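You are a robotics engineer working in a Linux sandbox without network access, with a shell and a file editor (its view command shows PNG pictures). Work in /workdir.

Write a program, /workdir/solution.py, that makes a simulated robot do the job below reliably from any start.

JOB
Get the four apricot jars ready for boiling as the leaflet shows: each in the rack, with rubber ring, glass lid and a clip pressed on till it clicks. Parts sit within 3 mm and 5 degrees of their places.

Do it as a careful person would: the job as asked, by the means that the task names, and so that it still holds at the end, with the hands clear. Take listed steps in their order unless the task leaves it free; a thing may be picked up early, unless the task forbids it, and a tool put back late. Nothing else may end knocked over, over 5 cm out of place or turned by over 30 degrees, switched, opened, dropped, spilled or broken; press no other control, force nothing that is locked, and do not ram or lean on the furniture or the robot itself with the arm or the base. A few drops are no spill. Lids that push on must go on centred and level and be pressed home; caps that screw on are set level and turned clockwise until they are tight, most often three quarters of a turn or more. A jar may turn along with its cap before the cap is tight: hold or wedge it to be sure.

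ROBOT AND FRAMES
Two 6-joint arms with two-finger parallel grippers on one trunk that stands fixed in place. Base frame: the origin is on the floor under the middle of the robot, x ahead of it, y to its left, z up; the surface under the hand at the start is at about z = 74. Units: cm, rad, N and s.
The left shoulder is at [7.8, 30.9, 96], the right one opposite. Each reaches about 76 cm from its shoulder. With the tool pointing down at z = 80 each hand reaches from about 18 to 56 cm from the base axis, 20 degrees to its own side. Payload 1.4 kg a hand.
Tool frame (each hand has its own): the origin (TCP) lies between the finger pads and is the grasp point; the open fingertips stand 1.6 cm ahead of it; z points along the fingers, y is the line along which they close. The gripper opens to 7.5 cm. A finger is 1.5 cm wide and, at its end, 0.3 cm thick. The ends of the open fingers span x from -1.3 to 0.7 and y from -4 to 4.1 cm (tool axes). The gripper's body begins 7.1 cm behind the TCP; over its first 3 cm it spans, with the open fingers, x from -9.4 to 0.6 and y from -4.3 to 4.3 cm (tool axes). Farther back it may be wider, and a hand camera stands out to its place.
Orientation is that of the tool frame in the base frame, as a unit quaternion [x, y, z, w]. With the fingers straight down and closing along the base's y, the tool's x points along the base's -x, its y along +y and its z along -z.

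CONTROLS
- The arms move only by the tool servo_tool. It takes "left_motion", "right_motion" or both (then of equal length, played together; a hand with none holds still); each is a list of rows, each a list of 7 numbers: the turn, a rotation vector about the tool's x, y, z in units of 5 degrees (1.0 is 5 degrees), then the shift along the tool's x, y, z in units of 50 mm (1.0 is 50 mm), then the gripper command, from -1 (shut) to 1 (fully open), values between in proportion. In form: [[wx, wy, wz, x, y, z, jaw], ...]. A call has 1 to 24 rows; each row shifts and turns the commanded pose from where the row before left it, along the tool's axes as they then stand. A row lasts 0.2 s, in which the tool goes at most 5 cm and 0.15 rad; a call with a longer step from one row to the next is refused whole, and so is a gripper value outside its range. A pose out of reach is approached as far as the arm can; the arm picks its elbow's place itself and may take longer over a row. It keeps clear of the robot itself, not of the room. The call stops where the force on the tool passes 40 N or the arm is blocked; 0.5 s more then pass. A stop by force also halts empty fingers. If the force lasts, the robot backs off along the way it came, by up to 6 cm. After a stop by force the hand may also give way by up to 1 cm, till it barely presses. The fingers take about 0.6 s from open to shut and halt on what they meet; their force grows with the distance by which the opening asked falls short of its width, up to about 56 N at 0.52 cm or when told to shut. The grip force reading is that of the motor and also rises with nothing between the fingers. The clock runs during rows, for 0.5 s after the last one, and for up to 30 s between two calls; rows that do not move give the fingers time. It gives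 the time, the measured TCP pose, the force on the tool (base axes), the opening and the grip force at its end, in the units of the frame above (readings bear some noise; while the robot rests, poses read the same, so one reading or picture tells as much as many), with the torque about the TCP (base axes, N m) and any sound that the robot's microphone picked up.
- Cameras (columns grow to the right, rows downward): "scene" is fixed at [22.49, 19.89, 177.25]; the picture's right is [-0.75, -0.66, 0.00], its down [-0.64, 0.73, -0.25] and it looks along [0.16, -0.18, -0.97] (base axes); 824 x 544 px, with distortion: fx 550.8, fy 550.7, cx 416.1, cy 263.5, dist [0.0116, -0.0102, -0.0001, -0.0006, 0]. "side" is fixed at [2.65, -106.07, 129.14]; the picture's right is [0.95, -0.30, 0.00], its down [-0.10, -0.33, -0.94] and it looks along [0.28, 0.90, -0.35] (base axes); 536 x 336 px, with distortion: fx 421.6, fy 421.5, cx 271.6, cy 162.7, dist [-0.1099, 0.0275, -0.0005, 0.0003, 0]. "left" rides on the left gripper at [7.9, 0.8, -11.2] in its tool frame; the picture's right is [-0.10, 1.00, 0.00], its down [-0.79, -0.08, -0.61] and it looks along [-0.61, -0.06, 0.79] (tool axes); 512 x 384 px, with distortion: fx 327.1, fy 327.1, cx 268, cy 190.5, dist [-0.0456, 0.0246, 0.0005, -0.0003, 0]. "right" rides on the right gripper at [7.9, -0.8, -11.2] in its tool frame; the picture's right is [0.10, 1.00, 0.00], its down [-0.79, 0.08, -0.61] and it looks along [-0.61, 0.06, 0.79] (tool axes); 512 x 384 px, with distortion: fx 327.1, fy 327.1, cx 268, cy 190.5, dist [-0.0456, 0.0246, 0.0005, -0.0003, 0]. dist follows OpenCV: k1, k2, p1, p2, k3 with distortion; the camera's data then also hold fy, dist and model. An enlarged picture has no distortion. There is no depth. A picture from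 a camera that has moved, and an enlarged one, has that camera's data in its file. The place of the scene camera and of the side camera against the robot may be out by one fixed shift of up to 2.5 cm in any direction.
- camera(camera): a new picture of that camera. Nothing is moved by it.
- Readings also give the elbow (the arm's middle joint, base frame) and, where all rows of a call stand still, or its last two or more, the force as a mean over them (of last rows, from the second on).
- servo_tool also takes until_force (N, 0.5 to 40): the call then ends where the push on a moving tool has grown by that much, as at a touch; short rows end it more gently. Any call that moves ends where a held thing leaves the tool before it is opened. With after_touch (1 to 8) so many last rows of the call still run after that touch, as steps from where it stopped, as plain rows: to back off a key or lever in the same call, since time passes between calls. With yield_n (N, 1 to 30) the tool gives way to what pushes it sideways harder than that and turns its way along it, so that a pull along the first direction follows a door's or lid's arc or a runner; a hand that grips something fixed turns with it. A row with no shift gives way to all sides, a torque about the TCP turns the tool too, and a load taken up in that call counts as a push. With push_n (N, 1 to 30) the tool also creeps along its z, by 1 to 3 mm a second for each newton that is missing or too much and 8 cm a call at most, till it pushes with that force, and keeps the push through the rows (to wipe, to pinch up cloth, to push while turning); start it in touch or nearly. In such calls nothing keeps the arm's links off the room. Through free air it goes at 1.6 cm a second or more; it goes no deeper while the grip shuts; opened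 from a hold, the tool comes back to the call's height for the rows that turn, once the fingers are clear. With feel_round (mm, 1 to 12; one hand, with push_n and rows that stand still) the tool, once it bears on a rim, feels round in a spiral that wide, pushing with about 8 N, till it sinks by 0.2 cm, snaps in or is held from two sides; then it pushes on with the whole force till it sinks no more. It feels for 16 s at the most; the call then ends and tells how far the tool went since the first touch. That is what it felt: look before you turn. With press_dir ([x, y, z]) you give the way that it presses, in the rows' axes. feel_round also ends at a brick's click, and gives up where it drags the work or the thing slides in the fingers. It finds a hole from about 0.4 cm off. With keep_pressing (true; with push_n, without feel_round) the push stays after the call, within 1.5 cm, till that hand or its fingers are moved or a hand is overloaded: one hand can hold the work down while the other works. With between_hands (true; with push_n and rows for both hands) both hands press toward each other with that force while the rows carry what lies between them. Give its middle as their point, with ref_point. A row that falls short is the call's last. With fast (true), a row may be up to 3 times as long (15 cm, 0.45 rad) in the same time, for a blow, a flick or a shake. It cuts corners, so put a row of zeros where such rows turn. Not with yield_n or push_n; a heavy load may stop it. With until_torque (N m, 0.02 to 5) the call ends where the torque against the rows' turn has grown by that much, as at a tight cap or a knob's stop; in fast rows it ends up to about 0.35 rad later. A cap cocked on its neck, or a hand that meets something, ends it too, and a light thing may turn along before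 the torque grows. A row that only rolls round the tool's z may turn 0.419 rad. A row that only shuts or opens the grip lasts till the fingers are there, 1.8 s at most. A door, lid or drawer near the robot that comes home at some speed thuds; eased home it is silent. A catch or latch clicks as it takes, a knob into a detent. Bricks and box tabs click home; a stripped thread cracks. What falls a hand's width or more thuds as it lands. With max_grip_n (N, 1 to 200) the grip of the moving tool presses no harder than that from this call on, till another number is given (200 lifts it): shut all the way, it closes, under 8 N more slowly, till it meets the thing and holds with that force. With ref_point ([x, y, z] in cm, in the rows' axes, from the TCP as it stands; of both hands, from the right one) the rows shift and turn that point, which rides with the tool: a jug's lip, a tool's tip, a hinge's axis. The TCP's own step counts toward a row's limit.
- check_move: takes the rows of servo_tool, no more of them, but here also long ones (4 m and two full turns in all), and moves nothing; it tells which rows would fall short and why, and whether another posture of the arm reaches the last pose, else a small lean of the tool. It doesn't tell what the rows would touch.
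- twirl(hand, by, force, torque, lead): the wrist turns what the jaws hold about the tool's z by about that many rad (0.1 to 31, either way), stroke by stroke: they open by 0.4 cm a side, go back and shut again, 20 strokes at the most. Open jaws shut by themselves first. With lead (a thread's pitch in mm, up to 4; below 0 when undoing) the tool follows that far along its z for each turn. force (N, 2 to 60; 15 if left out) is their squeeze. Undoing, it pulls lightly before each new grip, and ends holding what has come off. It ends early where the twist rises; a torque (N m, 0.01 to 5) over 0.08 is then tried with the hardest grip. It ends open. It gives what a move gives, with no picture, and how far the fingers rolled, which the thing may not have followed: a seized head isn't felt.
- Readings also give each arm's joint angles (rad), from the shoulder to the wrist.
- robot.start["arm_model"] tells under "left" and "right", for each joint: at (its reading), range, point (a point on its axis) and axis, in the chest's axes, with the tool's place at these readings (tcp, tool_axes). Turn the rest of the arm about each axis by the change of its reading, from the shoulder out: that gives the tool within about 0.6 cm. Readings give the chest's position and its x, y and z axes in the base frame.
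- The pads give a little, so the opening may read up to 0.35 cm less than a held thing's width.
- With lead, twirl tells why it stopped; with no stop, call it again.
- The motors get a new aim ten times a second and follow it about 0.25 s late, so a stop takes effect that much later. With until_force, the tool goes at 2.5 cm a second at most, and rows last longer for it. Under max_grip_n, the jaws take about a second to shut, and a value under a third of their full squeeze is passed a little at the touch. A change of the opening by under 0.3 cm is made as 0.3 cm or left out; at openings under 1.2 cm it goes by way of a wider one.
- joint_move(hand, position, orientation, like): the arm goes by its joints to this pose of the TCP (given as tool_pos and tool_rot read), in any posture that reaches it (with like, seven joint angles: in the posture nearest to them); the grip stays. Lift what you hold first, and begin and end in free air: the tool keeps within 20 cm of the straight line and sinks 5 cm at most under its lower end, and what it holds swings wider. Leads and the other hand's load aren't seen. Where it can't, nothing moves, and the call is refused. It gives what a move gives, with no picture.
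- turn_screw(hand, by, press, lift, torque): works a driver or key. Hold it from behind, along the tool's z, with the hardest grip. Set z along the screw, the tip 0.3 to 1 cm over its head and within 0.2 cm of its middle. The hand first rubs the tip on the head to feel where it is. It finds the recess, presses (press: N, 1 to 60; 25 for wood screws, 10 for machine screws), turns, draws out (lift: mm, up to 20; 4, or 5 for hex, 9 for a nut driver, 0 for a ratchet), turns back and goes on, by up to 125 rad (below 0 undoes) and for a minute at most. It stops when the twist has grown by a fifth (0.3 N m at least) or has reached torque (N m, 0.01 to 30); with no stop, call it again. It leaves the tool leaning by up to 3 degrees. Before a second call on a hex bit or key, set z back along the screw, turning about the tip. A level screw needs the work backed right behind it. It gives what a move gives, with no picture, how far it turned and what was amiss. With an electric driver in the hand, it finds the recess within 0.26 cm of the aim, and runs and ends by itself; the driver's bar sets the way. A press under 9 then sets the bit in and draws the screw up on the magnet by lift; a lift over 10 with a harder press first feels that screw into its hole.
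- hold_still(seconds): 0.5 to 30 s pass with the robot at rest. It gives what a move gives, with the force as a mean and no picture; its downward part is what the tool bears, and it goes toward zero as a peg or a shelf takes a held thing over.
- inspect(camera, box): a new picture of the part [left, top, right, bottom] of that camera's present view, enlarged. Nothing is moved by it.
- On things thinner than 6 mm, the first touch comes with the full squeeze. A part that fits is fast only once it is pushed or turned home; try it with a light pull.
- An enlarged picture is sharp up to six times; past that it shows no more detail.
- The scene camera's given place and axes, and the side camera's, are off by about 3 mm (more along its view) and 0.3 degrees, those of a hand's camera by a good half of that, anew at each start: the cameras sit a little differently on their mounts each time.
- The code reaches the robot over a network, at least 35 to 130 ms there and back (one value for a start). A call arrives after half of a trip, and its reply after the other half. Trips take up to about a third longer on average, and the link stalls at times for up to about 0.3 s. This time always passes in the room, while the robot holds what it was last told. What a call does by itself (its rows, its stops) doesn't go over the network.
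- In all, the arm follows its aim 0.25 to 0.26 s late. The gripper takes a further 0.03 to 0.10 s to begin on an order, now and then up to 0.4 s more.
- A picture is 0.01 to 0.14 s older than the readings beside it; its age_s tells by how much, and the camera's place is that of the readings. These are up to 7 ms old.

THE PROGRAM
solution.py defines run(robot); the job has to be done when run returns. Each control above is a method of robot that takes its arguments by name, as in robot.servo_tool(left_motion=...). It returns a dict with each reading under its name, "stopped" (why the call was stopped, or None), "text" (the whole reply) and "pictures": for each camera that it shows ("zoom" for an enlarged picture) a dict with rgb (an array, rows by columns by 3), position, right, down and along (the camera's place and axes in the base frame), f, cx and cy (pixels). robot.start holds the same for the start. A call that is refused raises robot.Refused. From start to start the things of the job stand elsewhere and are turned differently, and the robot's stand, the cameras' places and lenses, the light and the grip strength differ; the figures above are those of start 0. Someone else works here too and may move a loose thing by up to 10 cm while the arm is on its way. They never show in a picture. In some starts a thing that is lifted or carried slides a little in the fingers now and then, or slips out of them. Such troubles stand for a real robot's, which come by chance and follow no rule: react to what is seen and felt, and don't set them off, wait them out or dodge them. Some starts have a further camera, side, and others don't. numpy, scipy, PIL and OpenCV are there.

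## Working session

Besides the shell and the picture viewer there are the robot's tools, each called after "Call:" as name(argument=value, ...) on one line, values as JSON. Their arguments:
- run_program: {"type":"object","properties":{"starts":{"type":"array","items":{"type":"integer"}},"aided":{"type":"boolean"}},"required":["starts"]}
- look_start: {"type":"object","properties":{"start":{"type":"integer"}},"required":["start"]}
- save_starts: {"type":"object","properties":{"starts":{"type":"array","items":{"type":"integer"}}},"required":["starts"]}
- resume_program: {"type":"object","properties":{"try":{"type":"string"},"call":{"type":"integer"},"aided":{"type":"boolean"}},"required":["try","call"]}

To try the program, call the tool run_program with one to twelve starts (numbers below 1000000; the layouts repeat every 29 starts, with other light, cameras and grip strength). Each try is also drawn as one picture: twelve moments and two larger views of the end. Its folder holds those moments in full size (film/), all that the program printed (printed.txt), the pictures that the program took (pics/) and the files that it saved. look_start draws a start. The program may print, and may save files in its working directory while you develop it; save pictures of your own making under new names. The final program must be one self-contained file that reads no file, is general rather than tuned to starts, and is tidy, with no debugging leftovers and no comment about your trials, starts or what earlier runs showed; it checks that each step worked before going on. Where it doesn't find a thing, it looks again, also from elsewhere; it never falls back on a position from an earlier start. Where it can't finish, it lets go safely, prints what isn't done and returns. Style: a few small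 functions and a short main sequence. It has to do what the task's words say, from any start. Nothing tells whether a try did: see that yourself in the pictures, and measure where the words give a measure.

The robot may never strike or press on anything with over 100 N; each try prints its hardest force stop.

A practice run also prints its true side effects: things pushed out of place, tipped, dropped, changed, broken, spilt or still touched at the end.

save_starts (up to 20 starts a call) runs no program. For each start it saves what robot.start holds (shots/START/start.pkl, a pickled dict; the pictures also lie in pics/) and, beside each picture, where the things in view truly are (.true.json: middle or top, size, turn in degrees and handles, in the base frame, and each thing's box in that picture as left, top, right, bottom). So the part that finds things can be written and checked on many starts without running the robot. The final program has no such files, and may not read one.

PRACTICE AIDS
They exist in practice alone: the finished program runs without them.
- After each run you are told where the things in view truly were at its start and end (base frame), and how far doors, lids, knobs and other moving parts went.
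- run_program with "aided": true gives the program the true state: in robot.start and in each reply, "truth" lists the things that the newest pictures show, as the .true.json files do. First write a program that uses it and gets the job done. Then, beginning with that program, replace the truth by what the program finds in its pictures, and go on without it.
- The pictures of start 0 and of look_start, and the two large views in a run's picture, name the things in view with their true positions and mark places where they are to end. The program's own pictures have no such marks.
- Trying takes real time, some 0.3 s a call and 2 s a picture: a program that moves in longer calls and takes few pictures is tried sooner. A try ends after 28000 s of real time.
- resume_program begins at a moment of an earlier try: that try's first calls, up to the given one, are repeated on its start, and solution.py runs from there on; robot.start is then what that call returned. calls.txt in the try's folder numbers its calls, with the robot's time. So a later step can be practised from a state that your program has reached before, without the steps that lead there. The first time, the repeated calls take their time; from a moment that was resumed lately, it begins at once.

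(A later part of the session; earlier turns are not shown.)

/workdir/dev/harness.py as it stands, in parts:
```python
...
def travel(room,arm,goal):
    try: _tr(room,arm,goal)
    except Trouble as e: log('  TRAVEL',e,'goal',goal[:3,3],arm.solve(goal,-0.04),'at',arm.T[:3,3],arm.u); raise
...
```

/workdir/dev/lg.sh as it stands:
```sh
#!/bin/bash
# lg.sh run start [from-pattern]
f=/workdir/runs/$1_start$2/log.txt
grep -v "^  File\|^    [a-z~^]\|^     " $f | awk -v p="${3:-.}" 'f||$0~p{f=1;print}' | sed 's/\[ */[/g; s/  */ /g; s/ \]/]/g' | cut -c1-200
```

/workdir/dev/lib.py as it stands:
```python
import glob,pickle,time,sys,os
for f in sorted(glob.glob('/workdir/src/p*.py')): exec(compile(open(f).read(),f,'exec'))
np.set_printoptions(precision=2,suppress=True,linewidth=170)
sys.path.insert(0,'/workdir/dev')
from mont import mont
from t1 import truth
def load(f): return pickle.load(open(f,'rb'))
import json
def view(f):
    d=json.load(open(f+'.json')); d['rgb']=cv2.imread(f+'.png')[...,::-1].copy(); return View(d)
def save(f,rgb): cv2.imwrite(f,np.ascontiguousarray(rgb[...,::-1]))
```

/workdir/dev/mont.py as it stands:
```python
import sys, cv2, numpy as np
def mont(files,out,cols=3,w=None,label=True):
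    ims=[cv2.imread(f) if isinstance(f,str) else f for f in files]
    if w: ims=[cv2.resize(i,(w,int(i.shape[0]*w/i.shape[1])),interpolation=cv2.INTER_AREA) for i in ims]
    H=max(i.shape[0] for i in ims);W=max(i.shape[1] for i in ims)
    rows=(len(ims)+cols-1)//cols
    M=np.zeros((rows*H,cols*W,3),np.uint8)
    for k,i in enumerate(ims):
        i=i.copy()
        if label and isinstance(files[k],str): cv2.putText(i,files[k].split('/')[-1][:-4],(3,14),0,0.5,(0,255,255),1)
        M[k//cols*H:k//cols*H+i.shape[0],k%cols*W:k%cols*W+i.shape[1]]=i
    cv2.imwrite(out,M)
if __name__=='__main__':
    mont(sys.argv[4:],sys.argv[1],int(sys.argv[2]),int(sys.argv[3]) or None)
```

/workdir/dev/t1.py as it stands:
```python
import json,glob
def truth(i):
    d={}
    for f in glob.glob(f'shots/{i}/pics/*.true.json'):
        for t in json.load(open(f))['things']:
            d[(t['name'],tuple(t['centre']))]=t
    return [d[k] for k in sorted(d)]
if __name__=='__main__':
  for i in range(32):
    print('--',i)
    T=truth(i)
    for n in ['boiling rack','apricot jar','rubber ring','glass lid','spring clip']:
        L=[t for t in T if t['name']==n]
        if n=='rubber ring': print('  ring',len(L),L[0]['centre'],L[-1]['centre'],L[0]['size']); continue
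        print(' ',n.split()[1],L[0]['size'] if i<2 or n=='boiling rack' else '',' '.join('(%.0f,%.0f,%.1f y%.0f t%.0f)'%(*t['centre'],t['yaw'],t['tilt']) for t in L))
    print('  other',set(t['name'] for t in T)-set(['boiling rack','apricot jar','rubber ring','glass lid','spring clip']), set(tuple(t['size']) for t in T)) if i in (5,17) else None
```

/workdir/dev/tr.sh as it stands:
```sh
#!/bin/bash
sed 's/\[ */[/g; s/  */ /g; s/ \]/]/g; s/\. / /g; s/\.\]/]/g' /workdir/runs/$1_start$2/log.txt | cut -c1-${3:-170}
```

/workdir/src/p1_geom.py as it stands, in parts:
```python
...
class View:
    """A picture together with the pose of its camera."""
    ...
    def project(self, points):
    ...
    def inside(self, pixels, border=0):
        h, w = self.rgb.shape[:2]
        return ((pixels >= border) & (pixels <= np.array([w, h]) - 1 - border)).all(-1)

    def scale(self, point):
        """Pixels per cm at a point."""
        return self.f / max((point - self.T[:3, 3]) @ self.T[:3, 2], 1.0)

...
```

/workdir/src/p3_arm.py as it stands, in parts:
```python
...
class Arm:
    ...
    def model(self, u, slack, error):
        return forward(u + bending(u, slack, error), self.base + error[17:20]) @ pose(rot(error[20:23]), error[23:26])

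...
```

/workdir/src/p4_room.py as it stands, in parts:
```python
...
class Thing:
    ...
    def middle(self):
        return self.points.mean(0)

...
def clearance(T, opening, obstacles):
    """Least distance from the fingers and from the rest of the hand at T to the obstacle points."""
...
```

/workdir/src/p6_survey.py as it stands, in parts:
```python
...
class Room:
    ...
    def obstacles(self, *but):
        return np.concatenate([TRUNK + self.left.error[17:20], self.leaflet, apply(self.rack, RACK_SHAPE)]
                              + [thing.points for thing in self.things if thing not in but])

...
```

View /workdir/tmp/m.jpg

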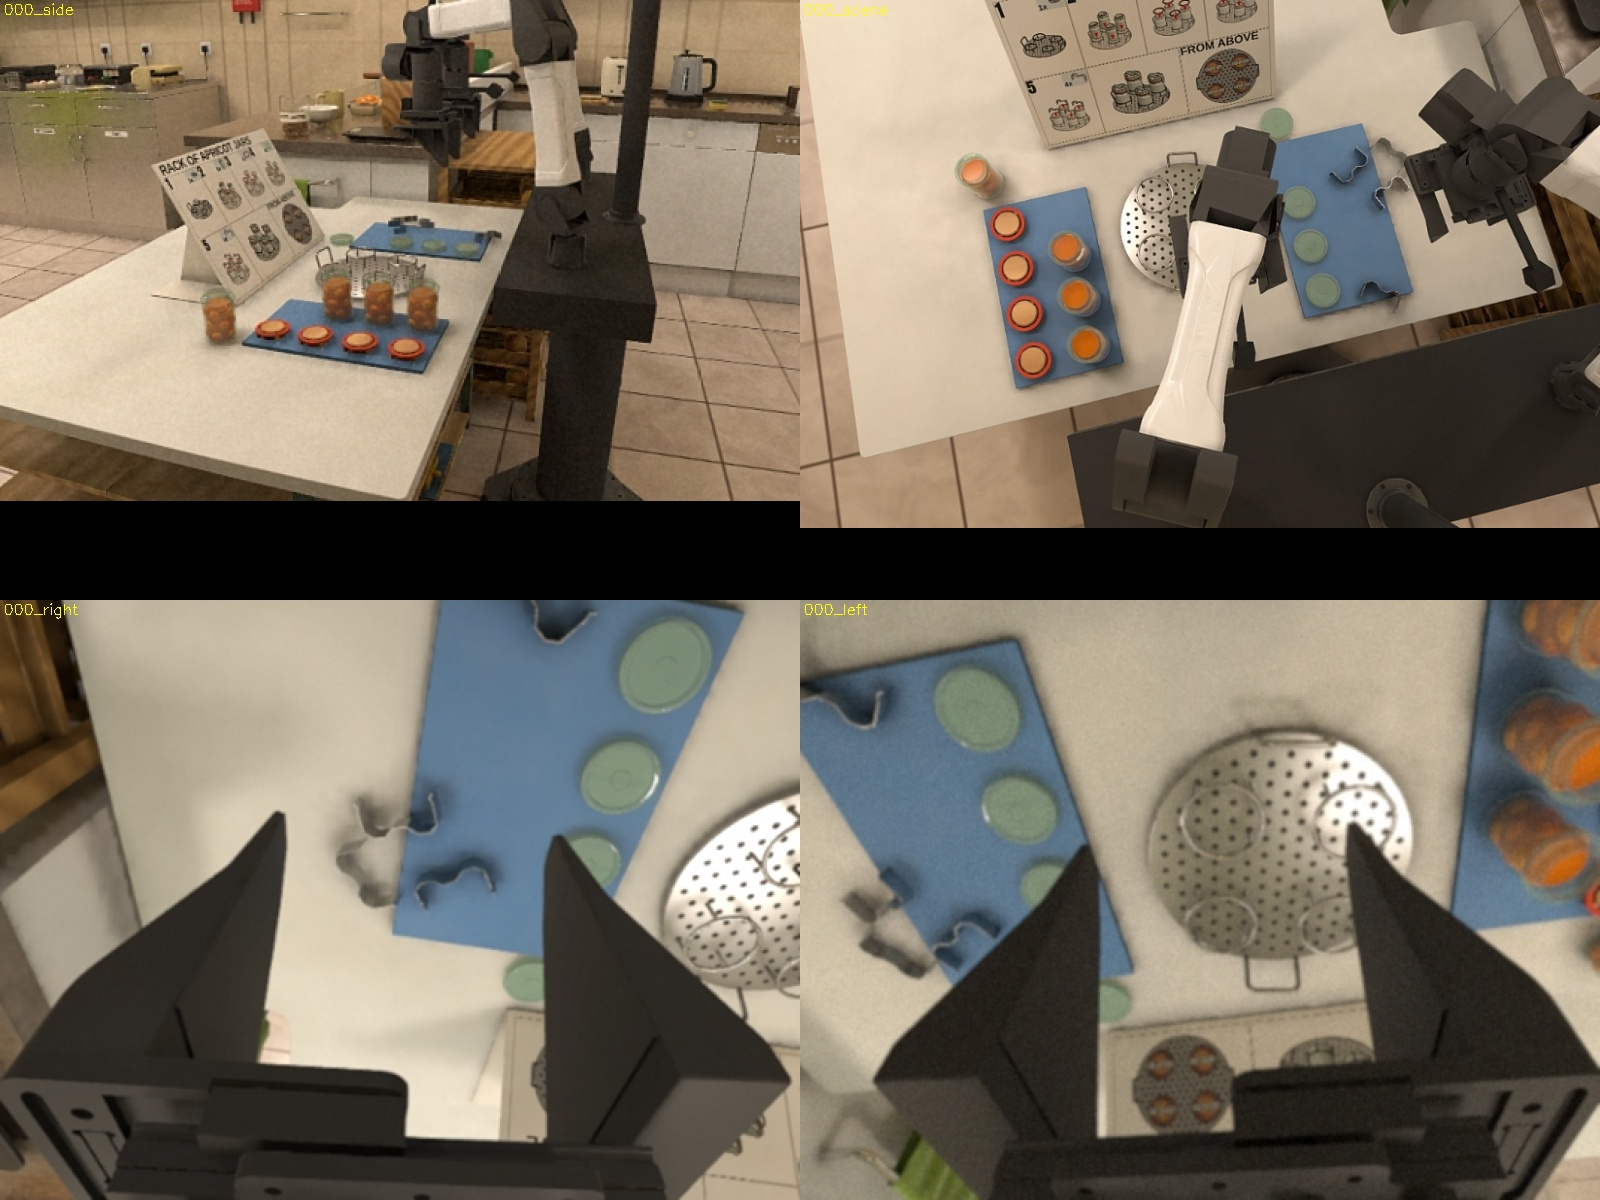

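```bash
cd /workdir && ls runs/043_start23/pics | grep png | awk '$1>="440" && $1<="620"' | tr '\n' ' '; dev/tr.sh 043 23 190 | awk '$1>=455 && $1<=464 || $1>=484 && $1<=512 || $1>=546 && $1<=606' | grep "travel\|go  \|PLAN\|stroke n[4-9]" | sed 's/ cmd \[[^]]*\]//' | cut -c1-150; dev/tr.sh 043 23 190 | awk '$1>=675 && $1<=686' | sed 's/ cmd \[[^]]*\]//' | cut -c1-150
```

```text
450_zoom.png 453_zoom.png 456_zoom.png 466_zoom.png 467_zoom.png 475_zoom.png 478_zoom.png 483_zoom.png 493_zoom.png 494_zoom.png 505_zoom.png 508_zoom.png 515_zoom.png 522_zoom.png 529_zoom.png 532_zoom.png 538_zoom.png 541_zoom.png 551_zoom.png 552_zoom.png 560_zoom.png 561_zoom.png 588_zoom.png 589_zoom.png 600_zoom.png 607_scene.png 608_zoom.png 609_zoom.png 610_zoom.png 611_zoom.png 612_zoom.png 613_zoom.png 617_zoom.png  457 f stroke n4 want [0 -181 0 76 -0 -1] short [-3 -2 0 -5 -1 -2] p [34.98 25.93 90] F [2.5, -0.2, -0.5]
 458 PLAN lid 3 left [34.9 25.8 83.4] tilt 12 yaw -0 lean 9 r9.7 to [34.9 25.4 83.3] yaw -15 lean 20 t 732 cpu 89
 460 f travel n10 want [-88 -437 442 -485 -89 220] short [1 6 -1 -1 -5 -2] p [34.69 25.92 90.7] F [2.3, 0.0, 1.4]
 461 PLAN clip 0 right [39.8 -6.2 75.6] tilt 90 yaw 32 lean 16 r4.9 t 739 cpu 89
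 463 f travel n24 want [1457 55 -423 326 -22 156] short [-11 -10 -6 -0 -7 -7] p [14.91 61.88 99.46] F [0.2, -2.5, -1.5]
 488 f travel n48 want [-2093 87 77 -420 421 688] short [4 -6 -1 -8 0 -6] p [32.83 -0.46 97.67] F [0.2, 0.4, 1.7]
 494 f stroke n4 want [0 57 0 -8 -2 2] short [4 0 -2 7 5 -4] p [32.61 -1.11 92.11] F [-0.6, 1.5, 1.2]
 500 f travel n32 want [-1253 101 -1071 1599 1095 -1011] short [-0 -3 3 -10 2 -4] p [20.94 -59.74 99.94] F [1.4, -2.9, 1.9]
 501 f travel n23 want [377 51 -52 31 -565 -1080] short [-1 1 -10 1 -3 -4] p [44.25 15.29 90.32] F [-3.4, 1.3, 0.0]
 505 f stroke n4 want [0 85 0 -30 1 4] short [-3 -6 -5 -2 -5 -5] p [44.43 15.91 86.71] F [-1.7, -0.6, 0.3]
 548 f stroke n5 want [0 -171 0 47 -0 -1] short [-6 -0 -3 2 -6 -1] p [45.34 15.78 92.66] F [3.1, -1.5, 1.0]
 550 f travel n12 want [-596 235 135 -254 -114 251] short [0 -31 -5 34 -3 6] p [31.92 -0.75 79.46] F [-1.1, 3.2, 0.7]
 551 f stroke n4 want [0 77 0 -56 11 7] short [2 8 -2 -6 4 4] p [31.75 -0.76 76.93] F [-3.8, 2.8, 12.1]
 553 f stroke n4 want [0 -154 0 108 -0 -0] short [-1 0 -8 -4 -11 -2] p [31.43 -0.64 81.9] F [1.4, -1.7, -0.6]
 555 f travel n43 want [2208 -453 -181 663 7 125] short [-4 2 7 24 1 2] p [15.27 62.71 100.42] F [0.7, 2.6, 0.7]
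 562 PLAN clip 0 left [32.1 -0.8 76.8] tilt 1 yaw -45 lean 8 r9.8 to [44.9 15.4 84] yaw 0 lean 9 t 902 cpu 98
 565 f travel n37 want [-2202 593 -100 -299 -19 -122] short [5 -28 1 28 -7 1] p [32.12 -0.97 81.88] F [0.4, 0.5, 1.5]
 579 f travel n15 want [534 -153 -153 259 -12 -244] short [-2 1 -10 -0 -2 -5] p [44.6 15.35 90.07] F [-3.3, 1.7, -1.4]
 582 f stroke n4 want [0 80 0 -36 -16 -13] short [-1 -7 -7 8 3 -4] p [44.9 15.56 86.49] F [-1.2, -0.6, 0.6]
 591 f stroke n5 want [0 75 0 -35 2 3] short [-4 1 -4 5 -5 -1] p [44.96 15.5 83.53] F [-1.5, 0.2, 3.7]
 602 f stroke n4 want [0 -140 0 58 -0 -0] short [-3 3 5 4 -2 -2] p [45.24 15.71 89.2] F [2.9, -2.1, -0.7]
 602 PLAN clip 2 right [39.5 -17.3 74.7] tilt 90 yaw 58 lean 16 r4.7 t 968 cpu 99
 603 f travel n23 want [1662 -512 240 144 25 372] short [-7 -8 -6 3 1 -3] p [14.78 62.03 99.6] F [0.0, -3.7, -1.4]
 606 f travel n30 want [1395 190 517 -610 -171 -708] short [2 -4 2 -10 -1 -7] p [37.69 -19.5 81.9] F [-2.7, -1.8, 0.1]
 675 f stroke n2 want [0 31 0 -3 5 -1] short [-1 29 1 -2 5 -0] p [45.18 25.39 84.69] F [-7.8, -1.4, 11.7]
 675 TROUBLE/PRINT the left hand met something on its way down
 677 f stroke n5 want [0 -191 0 66 -0 -0] short [-4 5 7 6 -9 1] p [45.55 25.38 91.68] F [2.5, -0.4, -1.4]
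 678 load clip #0 s0.42 (0.42) w6.53 d [0.01 0.01 -0.01] r [-0 -1 1] tilt 10.4
 679 f travel n18 want [-759 348 -28 -176 70 286] short [1 -28 -4 3 -6 -0] p [31.76 -0.57 79.55] F [0.4, 0.2, 1.3]
 680 f stroke n5 want [0 88 0 -87 5 -0] short [2 8 -1 7 -3 -2] p [32.06 -1.27 77.02] F [-1.8, 3.4, 10.6]
 681 STOP stopped in row 1 (left hand): the force on the tool passed its limit at 40 N (the readings are from after the stop); the commanded pose is n
 682 f stroke n4 want [0 -160 0 114 -0 -0] short [1 -3 3 -7 -8 -5] p [31.96 -1.18 82.17] F [1.2, -1.5, -1.2]
 685 f travel n47 want [2194 -399 -287 830 -92 -142] short [-8 4 7 -2 1 -1] p [14.95 62.08 100.3] F [2.1, 2.5, 1.3]
```

```bash
cd /workdir && ls runs/043_start23/ov | awk '$1>="0455" && $1<="0610"' | tr '\n' ' '; cat > tmp/a.py <<'E'
from lib import *
import glob,json
out=[]
for f in sorted(glob.glob('/workdir/runs/043_start23/pics/*.png')):
    n=int(f.split('/')[-1][:3])
    if 490<=n<=680:
        j=json.load(open(f[:-4]+'.json')); im=cv2.imread(f)
        pic=dict(j,rgb=im[...,::-1])
        try: v=View(pic)
        except Exception as e: print(f,e,j.keys()); break
        p=np.array([35.0,24.6,83.3]); q=v.project(p); s=v.scale(p)
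        if v.inside(q[None],5)[0] and s>0:
            r=int(6*s); c=cv2.getRectSubPix(im,(2*r,2*r),tuple(map(float,q))); c=cv2.resize(c,(300,300)); cv2.putText(c,f.split('/')[-1],(3,15),0,0.6,(0,255,255),2); out.append(c)
print(len(out))
while len(out)%5: out.append(0*out[0])
cv2.imwrite('/workdir/tmp/m.jpg',np.vstack([np.hstack(out[i:i+5]) for i in range(0,len(out),5)]))
E
dev/py tmp/a.py
```

```text
0458_install_lid.jpg 0461_approach_lid.jpg 0467_approach_clip.jpg 0474_pick_clip.jpg 0481_load_clip.jpg 0484_load_clip.jpg 0489_hand_over_clip.jpg 0492_hand_over_clip.jpg 0502_load_clip.jpg 0503_true_seat_lid.jpg 0510_load_clip.jpg 0511_true_seat_lid.jpg 0538_load_clip.jpg 0539_true_seat_lid.jpg 0549_load_clip.jpg 0558_id_clip.jpg 0566_approach_clip.jpg 0570_pick_clip.jpg 0580_load_clip.jpg 0581_true_seat_lid.jpg 0587_load_clip.jpg 0588_true_seat_lid.jpg 0607_approach_clip.jpg 8
```

View /workdir/tmp/m.jpg

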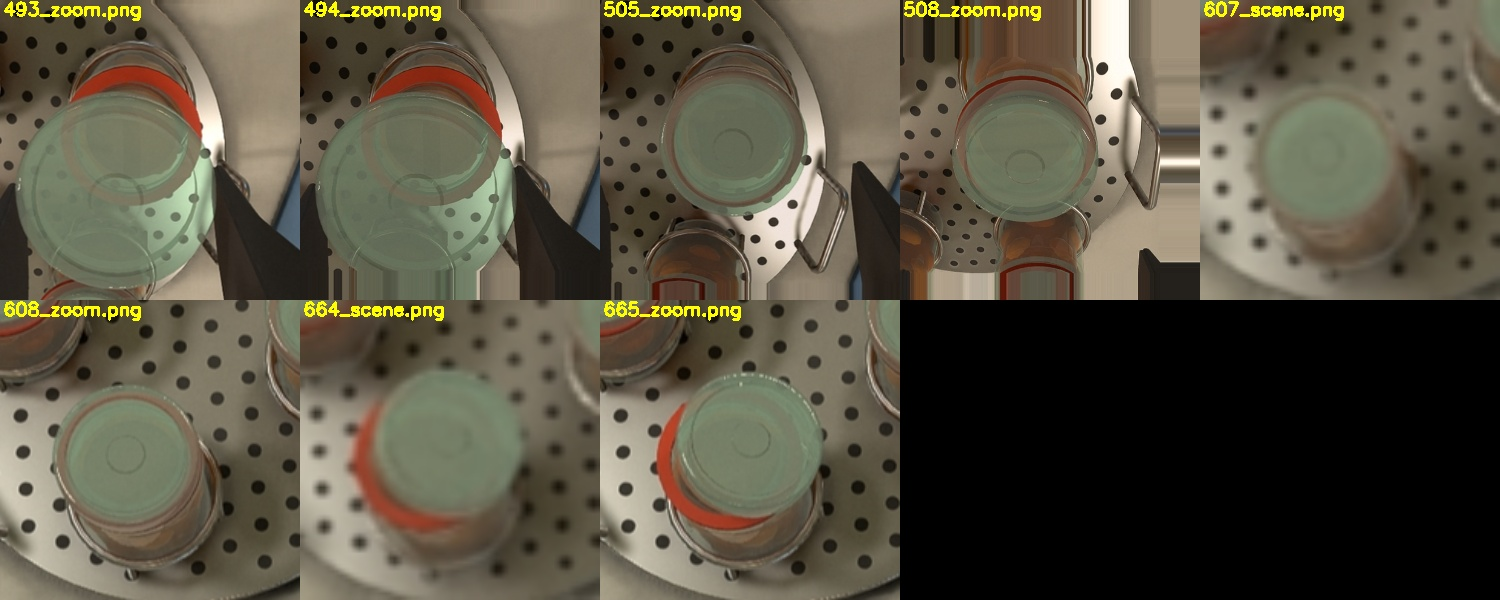

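```bash
cd /workdir && cat > tmp/a.py <<'E'
from lib import *
room,off=load('/workdir/runs/043_start23/cp/562.pkl')
arm=room.left
print(arm.lead*1000, arm.T[:3,3], [(t.kind,t.middle.round(1),t.holder) for t in room.things if t.kind=='lid'])
d=pickle.load(open('/workdir/runs/043_start23/dump/0566_approach_clip.pkl','rb'))
goal=d['tool']
lid=[t for t in room.things if t.kind=='lid' and t.holder==3][0]
def follow(path):
    for u in path:
        T=arm.model(u,arm.slack,arm.error); print(u.round(2),T[:3,3].round(1),np.round(clearance(T,7.5,lid.points),1),np.round(clearance(T,7.5,room.obstacles()),1))
    raise SystemExit
arm.follow=follow; arm.unsure=False
print(arm.width)
travel(room,arm,goal)
E
dev/py tmp/a.py; dev/tr.sh 043 23 190 | awk '$1>=562 && $1<=580' | cut -c1-170
```

```text
[[  0.     1.93   4.4    0.     0.     0.  ]
 [  9.    51.     8.78  18.52  21.16  11.75]
 [ -7.12 -25.84 -22.89 -41.   -15.48 -14.17]] [ 15.27  62.71 100.42] [('lid', array([44.9, 15.4, 83.4]), 0), ('lid', array([44.9, 25.4, 83.4]), 2), ('lid', array([34.9, 15.4, 83.4]), 1), ('lid', array([34.9, 25.4, 83.4]), 3)]
7.49
[ 1.3  -0.01  1.73  1.01  0.05  0.03] [ 15.6  61.3 100.4] [9. 9.] [9. 9.]
[ 1.28 -0.06  1.78  1.02  0.06  0.05] [ 16.   59.8 100.4] [9. 9.] [9. 9.]
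[ 1.25 -0.1   1.82  1.03  0.07  0.07] [ 16.3  58.2 100.4] [9. 9.] [9.  8.9]
[ 1.22 -0.15  1.86  1.05  0.08  0.09] [ 16.7  56.6 100.4] [9. 9.] [9.  7.6]
[ 1.18 -0.2   1.9   1.07  0.09  0.11] [ 17.2  54.8 100.4] [9. 9.] [9.  6.2]
[ 1.13 -0.25  1.93  1.09  0.09  0.12] [ 17.6  52.9 100.4] [9. 9.] [9.  4.9]
[ 1.07 -0.3   1.97  1.11  0.09  0.13] [ 18.1  50.8 100.4] [9. 9.] [9.  3.8]
[ 1.   -0.36  2.    1.14  0.09  0.13] [ 18.7  48.6 100.4] [9. 9.] [9. 3.]
[ 0.9  -0.41  2.03  1.17  0.09  0.12] [ 19.2  46.2 100.4] [9. 9.] [9.  2.9]
[ 0.79 -0.46  2.06  1.2   0.08  0.08] [ 19.9  43.7 100.4] [9. 9.] [8. 3.]
[ 0.64 -0.5   2.08  1.22  0.06  0.03] [ 20.5  41.1 100.4] [9. 9.] [7.1 3.6]
[ 0.48 -0.52  2.09  1.24  0.03 -0.04] [ 21.2  38.4 100.5] [9. 9.] [6.5 4. ]
[ 0.29 -0.53  2.09  1.25  0.   -0.13] [ 22.   35.6 100.5] [9. 9.] [6.  3.5]
[ 0.1  -0.51  2.08  1.25 -0.02 -0.21] [ 22.8  32.8 100.5] [9. 9.] [5.8 3.5]
[-0.07 -0.47  2.06  1.25 -0.04 -0.29] [ 23.7  29.9 100.5] [9. 9.] [6.4 3.6]
[-0.23 -0.41  2.02  1.24 -0.06 -0.35] [ 24.6  27.  100.6] [9. 9.] [7.3 3.6]
[-0.36 -0.34  1.98  1.22 -0.06 -0.38] [ 25.4  24.1 100.6] [9. 9.] [8.9 4.1]
[-0.46 -0.26  1.92  1.2  -0.06 -0.39] [ 26.2  21.3 100.6] [9. 9.] [9.  5.4]
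[-0.54 -0.18  1.86  1.19 -0.06 -0.39] [ 26.9  18.5 100.7] [9. 9.] [9.  7.1]
[-0.61 -0.1   1.79  1.19 -0.05 -0.38] [ 27.7  15.9 100.7] [9. 9.] [9. 9.]
[-0.67 -0.01  1.71  1.19 -0.04 -0.36] [ 28.3  13.5 100.7] [9. 9.] [9. 9.]
[-0.71  0.07  1.62  1.2  -0.03 -0.33] [ 28.9  11.2 100.8] [9. 9.] [9. 9.]
[-0.75  0.15  1.53  1.21 -0.02 -0.3 ] [ 29.5   9.1 100.8] [9. 9.] [9. 9.]
[-0.78  0.22  1.44  1.23 -0.01 -0.27] [ 30.    7.1 100.8] [9. 9.] [9. 9.]
[-0.81  0.3   1.35  1.26 -0.   -0.24] [ 30.5   5.3 100.9] [9. 9.] [9. 9.]
[-0.83  0.37  1.25  1.29  0.   -0.21] [ 30.9   3.6 100.9] [9. 9.] [9. 9.]
[-0.85  0.44  1.15  1.33  0.01 -0.18] [ 31.3   2.  100.9] [9. 9.] [9. 9.]
[-0.86  0.52  1.03  1.37  0.02 -0.15] [ 31.7   0.5 101. ] [9. 9.] [9. 9.]
[-0.88  0.6   0.9   1.42  0.03 -0.12] [ 32.1  -1.  101. ] [9. 9.] [9. 9.]
[-0.88  0.58  0.97  1.37  0.03 -0.12] [ 32.1  -1.  100. ] [9. 9.] [9. 9.]
[-0.88  0.57  1.06  1.3   0.03 -0.12] [32.1 -1.  98.5] [9. 9.] [9. 9.]
[-0.88  0.55  1.18  1.2   0.03 -0.12] [32.1 -1.  96.2] [9. 9.] [9. 9.]
[-0.88  0.55  1.3   1.08  0.03 -0.12] [32.1 -1.  93.1] [9. 9.] [9. 9.]
[-0.88  0.56  1.41  0.95  0.03 -0.12] [32.1 -1.  89.8] [9. 9.] [9. 9.]
[-0.88  0.59  1.5   0.84  0.03 -0.12] [32.1 -1.  86.7] [9. 9.] [7.3 9. ]
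[-0.88  0.62  1.55  0.76  0.03 -0.12] [32.1 -1.  84.3] [9. 9.] [5.  7.6]
[-0.88  0.64  1.58  0.71  0.03 -0.12] [32.1 -1.  82.8] [9. 9.] [3.6 6.5]
[-0.88  0.65  1.59  0.68  0.03 -0.12] [32.1 -1.  81.9] [9. 9.] [2.7 6. ]
 562 SURVEY [('jar', 0, 0), ('ring', 0, 0), ('lid', 0, 0), ('clip', 4, 0)]
 562 PLAN clip 0 left [32.1 -0.8 76.8] tilt 1 yaw -45 lean 8 r9.8 to [44.9 15.4 84] yaw 0 lean 9 t 902 cpu 98
 565 f travel n37 want [-2202 593 -100 -299 -19 -122] short [5 -28 1 28 -7 1] p [32.12 -0.97 81.88] cmd [-2 23 10 -13 14 13] F [0.4, 0.5, 1.5]
 566 see approach clip s0.71 d [0 -0.18 0.36] r1 tilt 0.6 err [0.08 -0.24 0.19] T 0 
 567 f stroke n2 want [0 41 0 -18 0 -8] short [2 -28 -2 32 -6 1] p [32 -1.19 79.18] cmd [-5 23 3 -9 15 -14] F [0.4, 0.6, 2.0]
 568 f trim n1 want [0 0 0 12 -14 -1] short [-0 1 1 2 -1 -2] p [32.04 -0.94 79.24] cmd [-7 3 5 20 -17 -15] F [0.7, -0.7, 0.3]
 569 f trim n1 want [0 0 0 4 -1 -2] short [0 -0 -0 3 -0 -2] p [32.03 -0.92 79.23] cmd [-7 2 5 23 -17 -17] F [0.9, -0.3, 0.4]
 570 see pick clip s0.60 d [-0.03 -0.04 0.11] r2 tilt 2.1 err [0.07 -0.3 0.29] T 0 
 571 f stroke n1 want [0 -17 0 12 5 1] short [0 -14 -0 -7 -8 -0] p [31.63 -0.69 79.35] cmd [-7 -40 4 15 13 11] F [0.5, -1.6, -1.2]
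 572 f trim n1 want [0 0 0 -18 -11 -1] short [-0 -2 -0 8 -1 -4] p [32.08 -1.06 79.24] cmd [-7 -0 4 -19 -18 8] F [-0.3, 0.1, -0.1]
 573 f trim n1 want [0 0 0 7 -1 -2] short [1 -0 0 1 3 7] p [32 -0.97 79.24] cmd [-6 2 4 18 -14 -10] F [0.5, -0.6, 0.4]
 574 f stroke n3 want [0 47 0 -33 0 6] short [2 -12 -2 7 3 4] p [31.91 -0.86 76.89] cmd [-5 25 3 -14 -12 16] F [-1.0, 0.5, 1.1]
 575 f trim n1 want [0 0 0 -5 -1 1] short [3 0 1 -2 3 1] p [31.92 -0.99 76.91] cmd [-4 2 4 -18 -12 15] F [1.1, -0.3, 0.2]
 576 f trim n1 want [0 0 0 -0 -5 -1] short [2 0 -0 4 0 1] p [31.99 -1.08 76.91] cmd [-5 2 4 -13 -13 -11] F [0.5, -0.4, -0.6]
 576 lowered miss [0 0.14 0.49] [-1.6 -0.9 0] F [0.5, -0.4, -0.6]
 577 hold left 6.55 miss [0 0.14 0.49]
 578 f stroke n3 want [0 -102 0 72 0 0] short [-0 -6 1 2 1 -1] p [32 -1.06 80.71] cmd [-7 -32 5 19 -12 -12] F [2.8, -2.0, -1.7]
 579 f travel n15 want [534 -153 -153 259 -12 -244] short [-2 1 -10 -0 -2 -5] p [44.6 15.35 90.07] cmd [7 29 -33 18 -15 -16] F [-3.3, 1.7, -1.4]
 580 load clip #0 s0.53 (0.53) w6.55 d [-0.01 0.02 0.01] r [2 1 0] tilt 5.9 err [0.02 -0.03 -0.06] T 5
```

```bash
cd /workdir && cat src/p6_survey.py
```

```text
# ---------------------------------------------------------------- the survey of the table

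KINDS = ("jar", "ring", "lid", "clip")
SURE = 0.22
LIKELY = {"jar": 0.33, "ring": 0.3, "lid": 0.27, "clip": 0.23}
MAP_MIDDLE, MAP_HALF, MAP_DENSITY = np.array([49.0, 7.0]), np.array([33.0, 57.0]), 6
FOOTPRINT = {"jar": (0, 2.4), "ring": (2.3, 2.9), "lid": (0, 2.8), "clip": (0, 3.0)}
MID_HEIGHT = {"jar": MAT + 4.2, "ring": MAT + 1.15, "lid": MAT + 0.5, "clip": MAT + 0.5}


def table_map(view, z):
    return view.plan(shift((*MAP_MIDDLE, z)), MAP_HALF, MAP_DENSITY)


def to_cells(points):
    return np.int32((np.reshape(points, (-1, 3))[:, :2] - MAP_MIDDLE + MAP_HALF) * MAP_DENSITY)


def from_cell(cell, z):
    return np.r_[np.array(cell) / MAP_DENSITY + MAP_MIDDLE - MAP_HALF, z]


def disc(radius):
    return cv2.getStructuringElement(cv2.MORPH_ELLIPSE, (2 * int(radius * MAP_DENSITY) + 1,) * 2)


def blank(image, points, radius):
    for cell in to_cells(points).tolist():
        cv2.circle(image, cell, int(radius * MAP_DENSITY), 0, -1)
    return image


def white_of(view, rack):
    """The colour cast of a camera, read off the steel rack."""
    plate = view.plan(rack, 8, 4).reshape(-1, 3).astype(float)
    logs = np.log(plate[(plate.max(1) > 40) & (plate.max(1) < 245)] + 8)
    return np.median(logs - logs.mean(1, keepdims=True), 0) if len(logs) else np.zeros(3)


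def find_mats(view):
    """Frames and half sizes of the blue mats."""
    blue = np.uint8(tint(table_map(view, MAT), "mat", view.white) > 0.5)
    for step, radius in ((cv2.MORPH_OPEN, 0.4), (cv2.MORPH_CLOSE, 3.0)):
        blue = cv2.morphologyEx(blue, step, disc(radius))
    boxes = [cv2.minAreaRect(patch) for patch in cv2.findContours(blue, cv2.RETR_EXTERNAL, cv2.CHAIN_APPROX_SIMPLE)[0]
             if cv2.contourArea(patch) > 150 * MAP_DENSITY ** 2]
    return [(pose(rot(Z * angle * DEG), from_cell(middle, MAT)), np.array(size) / MAP_DENSITY / 2) for middle, size, angle in boxes]


def find_leaflet(view, rack):
    """Points on the leaflet, which leans back from the nearest long straight edge beyond the rack."""
    half, density, lines = np.array([11.0, 42.0]), 4, []
    for yaw in np.arange(-16, 17) * DEG:
        frame = pose(rot(Z * yaw), (rack[0, 3] + 22, rack[1, 3], TABLE))
        grey = np.log(np.float32(view.plan(frame, half, density)).mean(2) + 8)
        step = cv2.dilate(np.abs(cv2.blur(cv2.Sobel(grey, cv2.CV_32F, 1, 0), (1, 5))), np.ones((1, 2)))
        cover = cv2.blur(ramp(step, 0.1, 0.25), (1, 40 * density), borderType=cv2.BORDER_CONSTANT)
        _, score, _, place = cv2.minMaxLoc(cover - np.float32(0.015 * np.arange(cover.shape[1]) / density))
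        lines.append((score, frame @ shift(np.r_[np.array(place) / density - half, 0])))
    foot = max(lines, key=lambda line: line[0])[1]
    return apply(foot, [(0.45 * z, y, z) for z in np.arange(0, 30, 1.8) for y in np.arange(-22, 23, 1.8)])


def table_top(rgb, white):
    """Which cells of a map show the pale table or something on it."""
    logs = np.log(cv2.GaussianBlur(np.float32(rgb), (0, 0), 1) + 8)
    change = logs - np.median(logs[logs.mean(2) >= np.median(logs[rgb.any(2)].mean(1))], 0)
    top = np.uint8((change.mean(2) > -0.55) & (np.ptp(change, axis=2) < 0.22) | (tint(rgb, "mat", white) > 0.5))
    top = np.pad(top, 40)
    for step, radius in ((cv2.MORPH_OPEN, 0.8), (cv2.MORPH_CLOSE, 5.0), (cv2.MORPH_ERODE, 0.6)):
        top = cv2.morphologyEx(top, step, disc(radius))
    return top[40:-40, 40:-40]


def hints(view, kind):
    """How much each cell of the map speaks for that kind of thing: its colour, or for a clip its corners."""
    rgb = table_map(view, MID_HEIGHT[kind])
    if kind != "clip":
        return np.float32(tint(rgb, kind, view.white) * table_top(rgb, view.white))
    grey = cv2.GaussianBlur(np.log(np.float32(rgb).mean(2) + 20), (0, 0), 0.7)
    return np.clip(np.sqrt(np.abs(cv2.cornerMinEigenVal(grey, 7))), 0, 0.06) * table_top(rgb, view.white)


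def likeliest(view, kind, hint, known, doubted):
    """The place that looks most like that kind of thing, apart from where known points show and doubted places."""
    eye, z = view.T[:3, 3], MID_HEIGHT[kind]
    known = known[known[:, 2] < eye[2] - 5]
    blank(hint, eye + (known - eye) * (z - eye[2]) / (known[:, 2:] - eye[2]), 1.3)
    reach = np.hypot(*np.mgrid[-20:21, -20:21]) / MAP_DENSITY
    evidence = cv2.filter2D(hint, -1, np.float32((reach >= FOOTPRINT[kind][0]) & (reach <= FOOTPRINT[kind][1])))
    return from_cell(cv2.minMaxLoc(blank(evidence, doubted, 2.5))[3], z)


class SceneCamera:
    """The fixed camera. The room's frame is its own, set to the height at which the rack stands."""

    def __init__(self, robot):
        self.robot, self.lift, self.white, self.wide = robot, 0.0, np.zeros(3), None

    def look(self, points=None):
        """A picture, enlarged on the given points."""
        if points is None:
            view = self.wide = View(self.robot.camera(camera="scene")["pictures"]["scene"])
        else:
            view = View(self.robot.inspect(camera="scene", box=self.wide.box(points))["pictures"]["zoom"])
        view.T, view.white = shift(Z * self.lift) @ view.given, self.white
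        return view


class Room:
    """What is known of the table and the things on it."""

    def __init__(self, robot):
        self.scene, self.left, self.right = SceneCamera(robot), Arm(robot, "left"), Arm(robot, "right")
        self.rack, self.things, self.mats, self.pegs, self.leaflet = None, [], [], [], np.zeros((0, 3))
        self.mirages, self.touched, self.unease = [], set(), 0.0

    def floor(self, points):
        """Height of whatever lies flat under the points."""
        heights = np.full(np.shape(points)[:-1], TABLE)
        for frame, half in self.mats:
            heights[(np.abs((points - frame[:3, 3]) @ frame[:3, :2]) < half).all(-1)] = MAT
        heights[norm((points - self.rack[:3, 3])[..., :2], axis=-1) < 11.3] = PLATE
        return heights

    def obstacles(self, *but):
        return np.concatenate([TRUNK + self.left.error[17:20], self.leaflet, apply(self.rack, RACK_SHAPE)]
                              + [thing.points for thing in self.things if thing not in but])

    def stack(self, holder):
        return [thing for thing in self.things if thing.holder == holder]

    def due(self, holder):
        """The kind of thing that comes next in a holder; None when it is complete."""
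        return (*KINDS, None)[len(self.stack(holder))]

    def beneath(self, point):
        """The seated things right under a point."""
        return [thing for thing in self.things if thing.holder is not None and norm((thing.middle - point)[:2]) < 4.5]

    def loose(self, kind):
        return [thing for thing in self.things if thing.kind == kind and thing.holder is None]

    def missing(self, kind):
        return len(HOLDERS) - sum(thing.kind == kind for thing in self.things)

    def seat(self, kind, holder):
        """Where that kind of thing belongs in a holder: on the axis of the jar, if that is there."""
        T, stack = self.rack @ shift(HOLDERS[holder] + Z * SEAT[kind]), self.stack(holder)
        return pose(T[:3, :3], np.r_[stack[0].T[:2, 3], T[2, 3]]) if stack else T

    def settle(self, thing, holder):
        """Note that a thing sits in its seat."""
        thing.T, thing.holder = self.seat(thing.kind, holder), holder
        self.touched.discard(holder)

    def doubt(self, holder):
        """Note that the top part in a holder may have come loose."""
        for thing in self.stack(holder)[-1:]:
            thing.holder = None
            self.touched.add(holder)

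    def find_rack(self):
        wide = self.scene.look()
        for middle in (rough_rack(wide), None if self.rack is None else self.rack[:3, 3]):
            rack = None if middle is None else fit_rack(self.scene.look(middle + CUBE * [13, 13, 1]), middle)
            if rack is not None:
                break
        else:
            raise Trouble("the rack is not in sight")
        if self.rack is None:
            self.scene.lift, self.scene.white = PLATE - rack[2, 3], white_of(wide, rack)
            self.rack = shift(Z * self.scene.lift) @ rack
            self.scene.look()
            return
        rack = pose(rack[:3, :3], wide.at_height(wide.project(rack[:3, 3]), PLATE)[0])
        rack = rack if rack[:3, 0] @ self.rack[:3, 0] > 0 else rack @ turn(Z * np.pi)
        for thing in self.things:
            thing.T = rack @ inv(self.rack) @ thing.T
        self.rack = rack

    def identify(self, camera, kinds, spot):
        """Note the thing of one of these kinds that rests about there; tells whether the camera shows a new one."""
        view = camera.look(spot + Z * 2.5 + CUBE * [6.5, 6.5, 2.5])
        thing = likeliest_of(recognise(view, kind, [resting(kind, R, spot + Z * (kind == "ring")) for R in rests(kind)],
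                                       2.5, ON_THE_TOP) for kind in kinds)
        if thing.score < LIKELY[thing.kind] or any(clash(thing, other) for other in self.things + self.mirages):
            return False
        self.things.append(thing)
        return True

    def find(self, camera, wide, kinds, tries):
        """Look closely at the likeliest places in a whole picture, till all things of these kinds are known."""
        hint, doubted = hints(wide, kinds[-1]), []
        hands = [apply(arm.T, HAND_SHAPE) for arm in (self.left, self.right)]
        busy = [apply(self.rack, 1.1 * DISC)] + self.pegs if "clip" in kinds else []
        while any(map(self.missing, kinds)) and len(doubted) < tries:
            place = likeliest(wide, kinds[-1], hint, np.concatenate([self.obstacles()] + hands + busy), doubted)
            if not self.identify(camera, list(filter(self.missing, kinds)), np.r_[place[:2], self.floor(place)]):
                doubted.append(place)

    def survey(self):
        """Find the rack, the mats, the leaflet and the loose things anew. The arms have to be parked."""
        former = [thing for thing in self.things if thing.holder is None and not self.beneath(thing.middle)]
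        self.things = [thing for thing in self.things if thing.holder is not None]
        self.find_rack()
        if not self.mats:
            self.mats, self.leaflet = find_mats(self.scene.wide), find_leaflet(self.scene.wide, self.rack)
        for holder in self.touched:
            kind = self.due(holder)
            self.identify(self.scene, [kind], Thing(kind, self.seat(kind, holder)).foot - Z * (kind == "ring"))
        for thing in former:
            if self.missing(thing.kind):
                self.identify(self.scene, [thing.kind], np.r_[thing.middle[:2], self.floor(thing.middle)])
        for kinds, tries in ((["ring"], 3), (["jar"], 3), (["lid"], 3), (KINDS, 6)):
            self.find(self.scene, self.scene.wide, kinds, tries)
            self.pegs = self.pegs or [ring.points for ring in self.loose("ring")]
```

```bash
cd /workdir && dev/lg.sh 043 8 | grep -v " f \|bear\| cal " | awk '$1>=85 && $1<=565' | cut -c1-150 | awk 'NR<=95'
```

```text
 90 lowered miss [-0.25 -0.09 -0.25] [-1. 1.1 -0.2] F [1.7, 0.4, 0.2]
 93 see install jar s0.48 d [0.32 0.13 0.13] r3 tilt 1.1 err [0.37 0.11 0.06] T 0 
 93 DONE jar true off [-0.16 -0.16 -0.] tilt 0 yaw 
 93 PLAN jar 2 left [47.3 34.5 79.5] tilt 1 yaw -4 lean 21 r9.8 to [55.8 18.3 74.9] yaw -14 lean 20 t 174 cpu 62
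 96 see approach jar s0.49 d [0.07 0.19 -0.09] r3 tilt 0.8 err [-0.09 0.16 -0.03] T 0 
 101 lowered miss [0.05 -0. 0.04] [0.6 -0.4 -0.3] F [-2.5, -0.9, 0.6]
 102 hold left 5.64 miss [0.18 -0.03 0.11]
 106 load jar #0 s0.42 (0.42) w5.64 d [0.09 0. 0.14] r [-0. -0. -1.] tilt 1.6 err [0.51 0.32 -0.07] T 1
 108 seat d [0.16 -0.11 -0.02]
 110 load jar #0 s0.43 (0.43) w5.64 d [-0.07 -0. -0.04] r [-1. -2. -4.] tilt 3.7 err [0.57 0.3 0.02] T 3
 117 TROUBLE/PRINT the left hand met something on its way down
 120 load jar #0 s0.44 (0.44) w5.64 d [0.06 -0.01 -0.01] r [-0. 2. -2.] tilt 4.5 err [0.61 0.3 0.06] T 3
 127 rack [50.81 13.21 74.9] 90.6 [-0.98 0.71 0.]
 128 id jar False s0.19 [53.92 17.89 80.03] tilt 9
 143 SURVEY [('jar', 3, 0), ('ring', 4, 0), ('lid', 4, 0), ('clip', 4, 0)]
 143 PLAN jar 2 left [39.4 34.9 79.9] tilt 1 yaw 13 lean 21 r9.8 to [55.8 18.3 74.9] yaw -14 lean 20 t 241 cpu 73
 146 see approach jar s0.47 d [-0.02 0.63 -0.49] r2 tilt 1.6 err [-0.19 0.44 -0.06] T 0 
 152 lowered miss [0.08 -0.01 0.16] [1. -0.8 0.1] F [-0.9, 0.1, -0.4]
 153 hold left 5.64 miss [0.07 -0.02 0.15]
 156 load jar #0 s0.42 (0.42) w5.64 d [0.04 -0.02 0.07] r [1. -0. 0.] tilt 2.5 err [0.39 0.28 0.07] T 1
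 158 seat d [0.35 -0.12 0.02]
 160 load jar #0 s0.40 (0.40) w5.64 d [-0.01 -0. 0.01] r [-0. 0. -1.] tilt 1.1 err [0.13 0.31 -0.51] T 1
 169 lowered miss [-0.29 -0.07 -0.23] [-0.8 0.6 0.1] F [0.2, 1.1, -0.8]
 172 see install jar s0.44 d [0.11 0.22 0.2] r29 tilt 0.8 err [0.56 0.2 0.22] T 0 
 172 DONE jar true off [-0.14 -0.15 -0.] tilt 0 yaw 
 172 PLAN jar 1 left [37.1 24.7 79.] tilt 1 yaw -17 lean 21 r9.8 to [45.9 8.2 74.9] yaw -29 lean 20 t 303 cpu 75
 175 see approach jar s0.45 d [0.06 0. -0.43] r2 tilt 0.7 err [-0.02 -0.05 -0.08] T 0 
 184 lowered miss [0.09 0. 0.09] [0.6 -1.8 -0.2] F [-1.2, -0.8, -0.2]
 185 hold left 5.64 miss [-0.11 0.06 0.03]
 188 load jar #0 s0.47 (0.47) w5.64 d [-0.03 -0.01 0.03] r [1. -0. 1.] tilt 2.2 err [0.27 0.02 -0.01] T 1
 189 seat d [0.2 0.04 -0.04]
 198 lowered miss [-0.15 0.08 -0.25] [-0.3 1. 0.2] F [-1.1, 1.3, -1.5]
 201 see install jar s0.46 d [0.22 -0.06 0.07] r2 tilt 1.1 err [0.29 0.04 0.02] T 0 
 201 DONE jar true off [0.05 -0.04 -0.] tilt 0 yaw 
 201 PLAN jar 3 left [64.8 41.1 78.7] tilt 1 yaw 3 lean 44 r9.1 to [45.8 18.2 74.9] yaw -14 lean 43 t 346 cpu 77
 204 see approach jar s0.09 d [4.27 -2.24 0.48] r9 tilt 7.5 NONE
 204 TROUBLE/PRINT a jar is not where it was seen
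 209 rack [50.81 13.2 74.9] 90.6 [-0.98 0.71 0.]
 214 id jar False s0.21 [66.94 37.45 76.69] tilt 78
 223 SURVEY [('jar', 1, 0), ('ring', 4, 0), ('lid', 4, 0), ('clip', 4, 0)]
 223 PLAN jar 3 left [63.7 34.8 78.6] tilt 1 yaw 2 lean 38 r9.4 to [45.8 18.1 74.9] yaw -29 lean 37 t 362 cpu 85
 226 see approach jar s0.41 d [0.42 0.47 -0.19] r2 tilt 2.3 err [0.2 0.69 -0.18] T 0 
 232 lowered miss [0.02 0.06 -0.05] [-0.4 -0.3 0.4] F [-2.7, 0.2, -0.6]
 233 hold left 5.67 miss [0.05 -0. -0.06]
 236 load jar #0 s0.41 (0.41) w5.67 d [0.04 0. -0.1] r [-2. 1. -2.] tilt 0.4 err [0.19 0.18 -0.03] T 1
 237 seat d [0.18 0.22 -0.02]
 247 lowered miss [-0.18 0.18 -0.12] [-0. 0.3 0.2] F [-1.2, 0.1, 0.5]
 251 see install jar s0.36 d [0.09 -0.19 0.04] r8 tilt 1.3 err [0.12 -0.01 0.02] T 0 
 251 DONE jar true off [0.06 0.06 -0.] tilt 0 yaw 
 251 PLAN ring 0 left [55.7 43.8 76.] tilt 0 yaw 8 lean 26 r9.5 to [55.9 8.3 82.6] yaw -38 lean 26 t 422 cpu 88
 254 see approach ring s0.76 d [0.12 0.44 -0.21] r2 tilt 0.5 err [-0.14 0.49 -0.16] T 0 
 261 lowered miss [0.01 0.03 0.08] [-0.8 -0.3 0.1] F [-3.2, -1.3, 0.3]
 268 see open_gap ring s0.72 d [-0.12 -0.29 -0.01] r2 tilt 0.4 err [-0.26 0.6 -0.16] T 0 
 270 lowered miss [0.04 -0. -0.08] [2. -0.8 0.] F [-3.1, -1.0, 0.9]
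 271 hold left 0.51 miss [-0.15 -0.09 -0.06]
 274 load ring #0 s0.61 (0.61) w0.51 d [-0.29 -0.09 0.17] r [-1. -0. 1.] tilt 6.7 err [0.57 0.05 0.] T 6
 275 see true_seat jar s0.45 d [0.61 -0.17 0.04] r3 tilt 1.0 err [0.69 -0. 0.04] T 0 
 275 seat d [0.48 -0.12 0.04]
 282 lowered miss [0.22 -0.02 -0.1] [-1.6 0.8 -0.4] F [-2.8, 1.2, 0.2]
 286 see install ring s0.14 d [1.67 -0.87 -0.39] r3 tilt 1.3 NONE
 286 TROUBLE/PRINT a ring is not where it was put
 292 rack [50.81 13.2 74.9] 90.6 [-0.98 0.71 0.]
 293 id ring False s0.17 [54.18 9.07 83.22] tilt 19 err [0.86 1.15 2.22] 82
 305 id ring False s0.08 [14.23 -51.61 75.81] tilt 13
 306 id ring False s0.09 [14.23 -51.61 75.8] tilt 14
 307 id ring False s0.09 [14.24 -51.64 75.78] tilt 14
 308 id ring False s0.06 [67.25 -46.83 75.79] tilt 14
 309 id ring False s0.06 [67.36 -46.97 75.82] tilt 16
 310 id ring False s0.05 [30.47 -18.04 76.58] tilt 15
 311 id ring False s0.04 [73.46 -46.92 75.8] tilt 14
 312 id ring False s0.05 [30.07 33.27 76.59] tilt 14
 313 id ring False s0.04 [66.45 -41.97 75.81] tilt 11
 313 SURVEY [('jar', 0, 0), ('ring', 3, 1), ('lid', 4, 0), ('clip', 4, 0)]
 313 PLAN ring 0 left [48. 44.1 75.9] tilt 0 yaw 8 lean 26 r9.7 to [55.9 8.3 82.6] yaw -36 lean 26 t 486 cpu 99
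 316 see approach ring s0.74 d [-0.12 0.51 -0.2] r2 tilt 0.3 err [-0.35 0.48 -0.2] T 0 
 322 lowered miss [0.02 0.04 0.39] [-0.9 -0.7 0.1] F [-1.4, -0.4, 0.2]
 329 see open_gap ring s0.70 d [0.07 -0.31 0.02] r2 tilt 0.4 err [-0.28 0.47 -0.18] T 0 
 334 lowered miss [0.02 -0.02 -0.16] [2.8 -0.8 0.2] F [-0.6, -0.6, -0.4]
 335 hold left 0.51 miss [0.04 -0.04 -0.16]
 338 load ring #0 s0.61 (0.61) w0.51 d [-0.07 -0.09 0.12] r [-0. 1. -2.] tilt 4.8 err [0.18 0.19 -0.58] T 5
 339 see true_seat jar s0.41 d [0.49 0.13 -0.14] r2 tilt 0.6 err [0.4 0.07 -0.14] T 0 
 339 seat d [0.41 0.11 -0.14]
 346 lowered miss [0.04 0.08 -0.17] [-2.2 1.4 0.2] F [1.5, -0.9, 0.4]
 349 see install ring s0.69 d [0.31 0. 0.29] r1 tilt 0.6 err [0.76 0.06 0.19] T 0 
 349 DONE ring true off [0. 0. 3.4] tilt 0 yaw 
 349 PLAN ring 2 left [40.2 44.6 76.] tilt 0 yaw 8 lean 20 r9.7 to [55.8 18.3 82.6] yaw -22 lean 20 t 559 cpu 100
 352 see approach ring s0.73 d [0.03 0.15 -0.25] r3 tilt 0.1 err [-0.29 0.25 -0.19] T 0 
 359 lowered miss [-0.01 -0.03 0.19] [0.3 -0.2 -0.1] F [-1.2, -1.8, 2.1]
 366 see open_gap ring s0.72 d [0.06 -0.31 -0.] r1 tilt 0.1 err [-0.33 0.34 -0.19] T 0 
 371 lowered miss [0.14 0.1 0.13] [2.3 -0.6 -0.1] F [-0.1, 0.4, -0.3]
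 372 hold left 0.54 miss [-0.05 -0.01 0.09]
 375 load ring #0 s0.57 (0.57) w0.54 d [-0.23 -0.1 -0.04] r [-6. -2. -2.] tilt 9.9 err [0.46 0.23 -0.13] T 9
 376 see true_seat jar s0.50 d [0.49 0.11 0.02] r2 tilt 1.1 err [0.55 0.25 0.02] T 0 
 376 seat d [0.33 0.09 0.02]
 385 lowered miss [-0.16 -0.04 -0.62] [-1. 1.6 0.5] F [-1.1, 0.0, -0.6]
```

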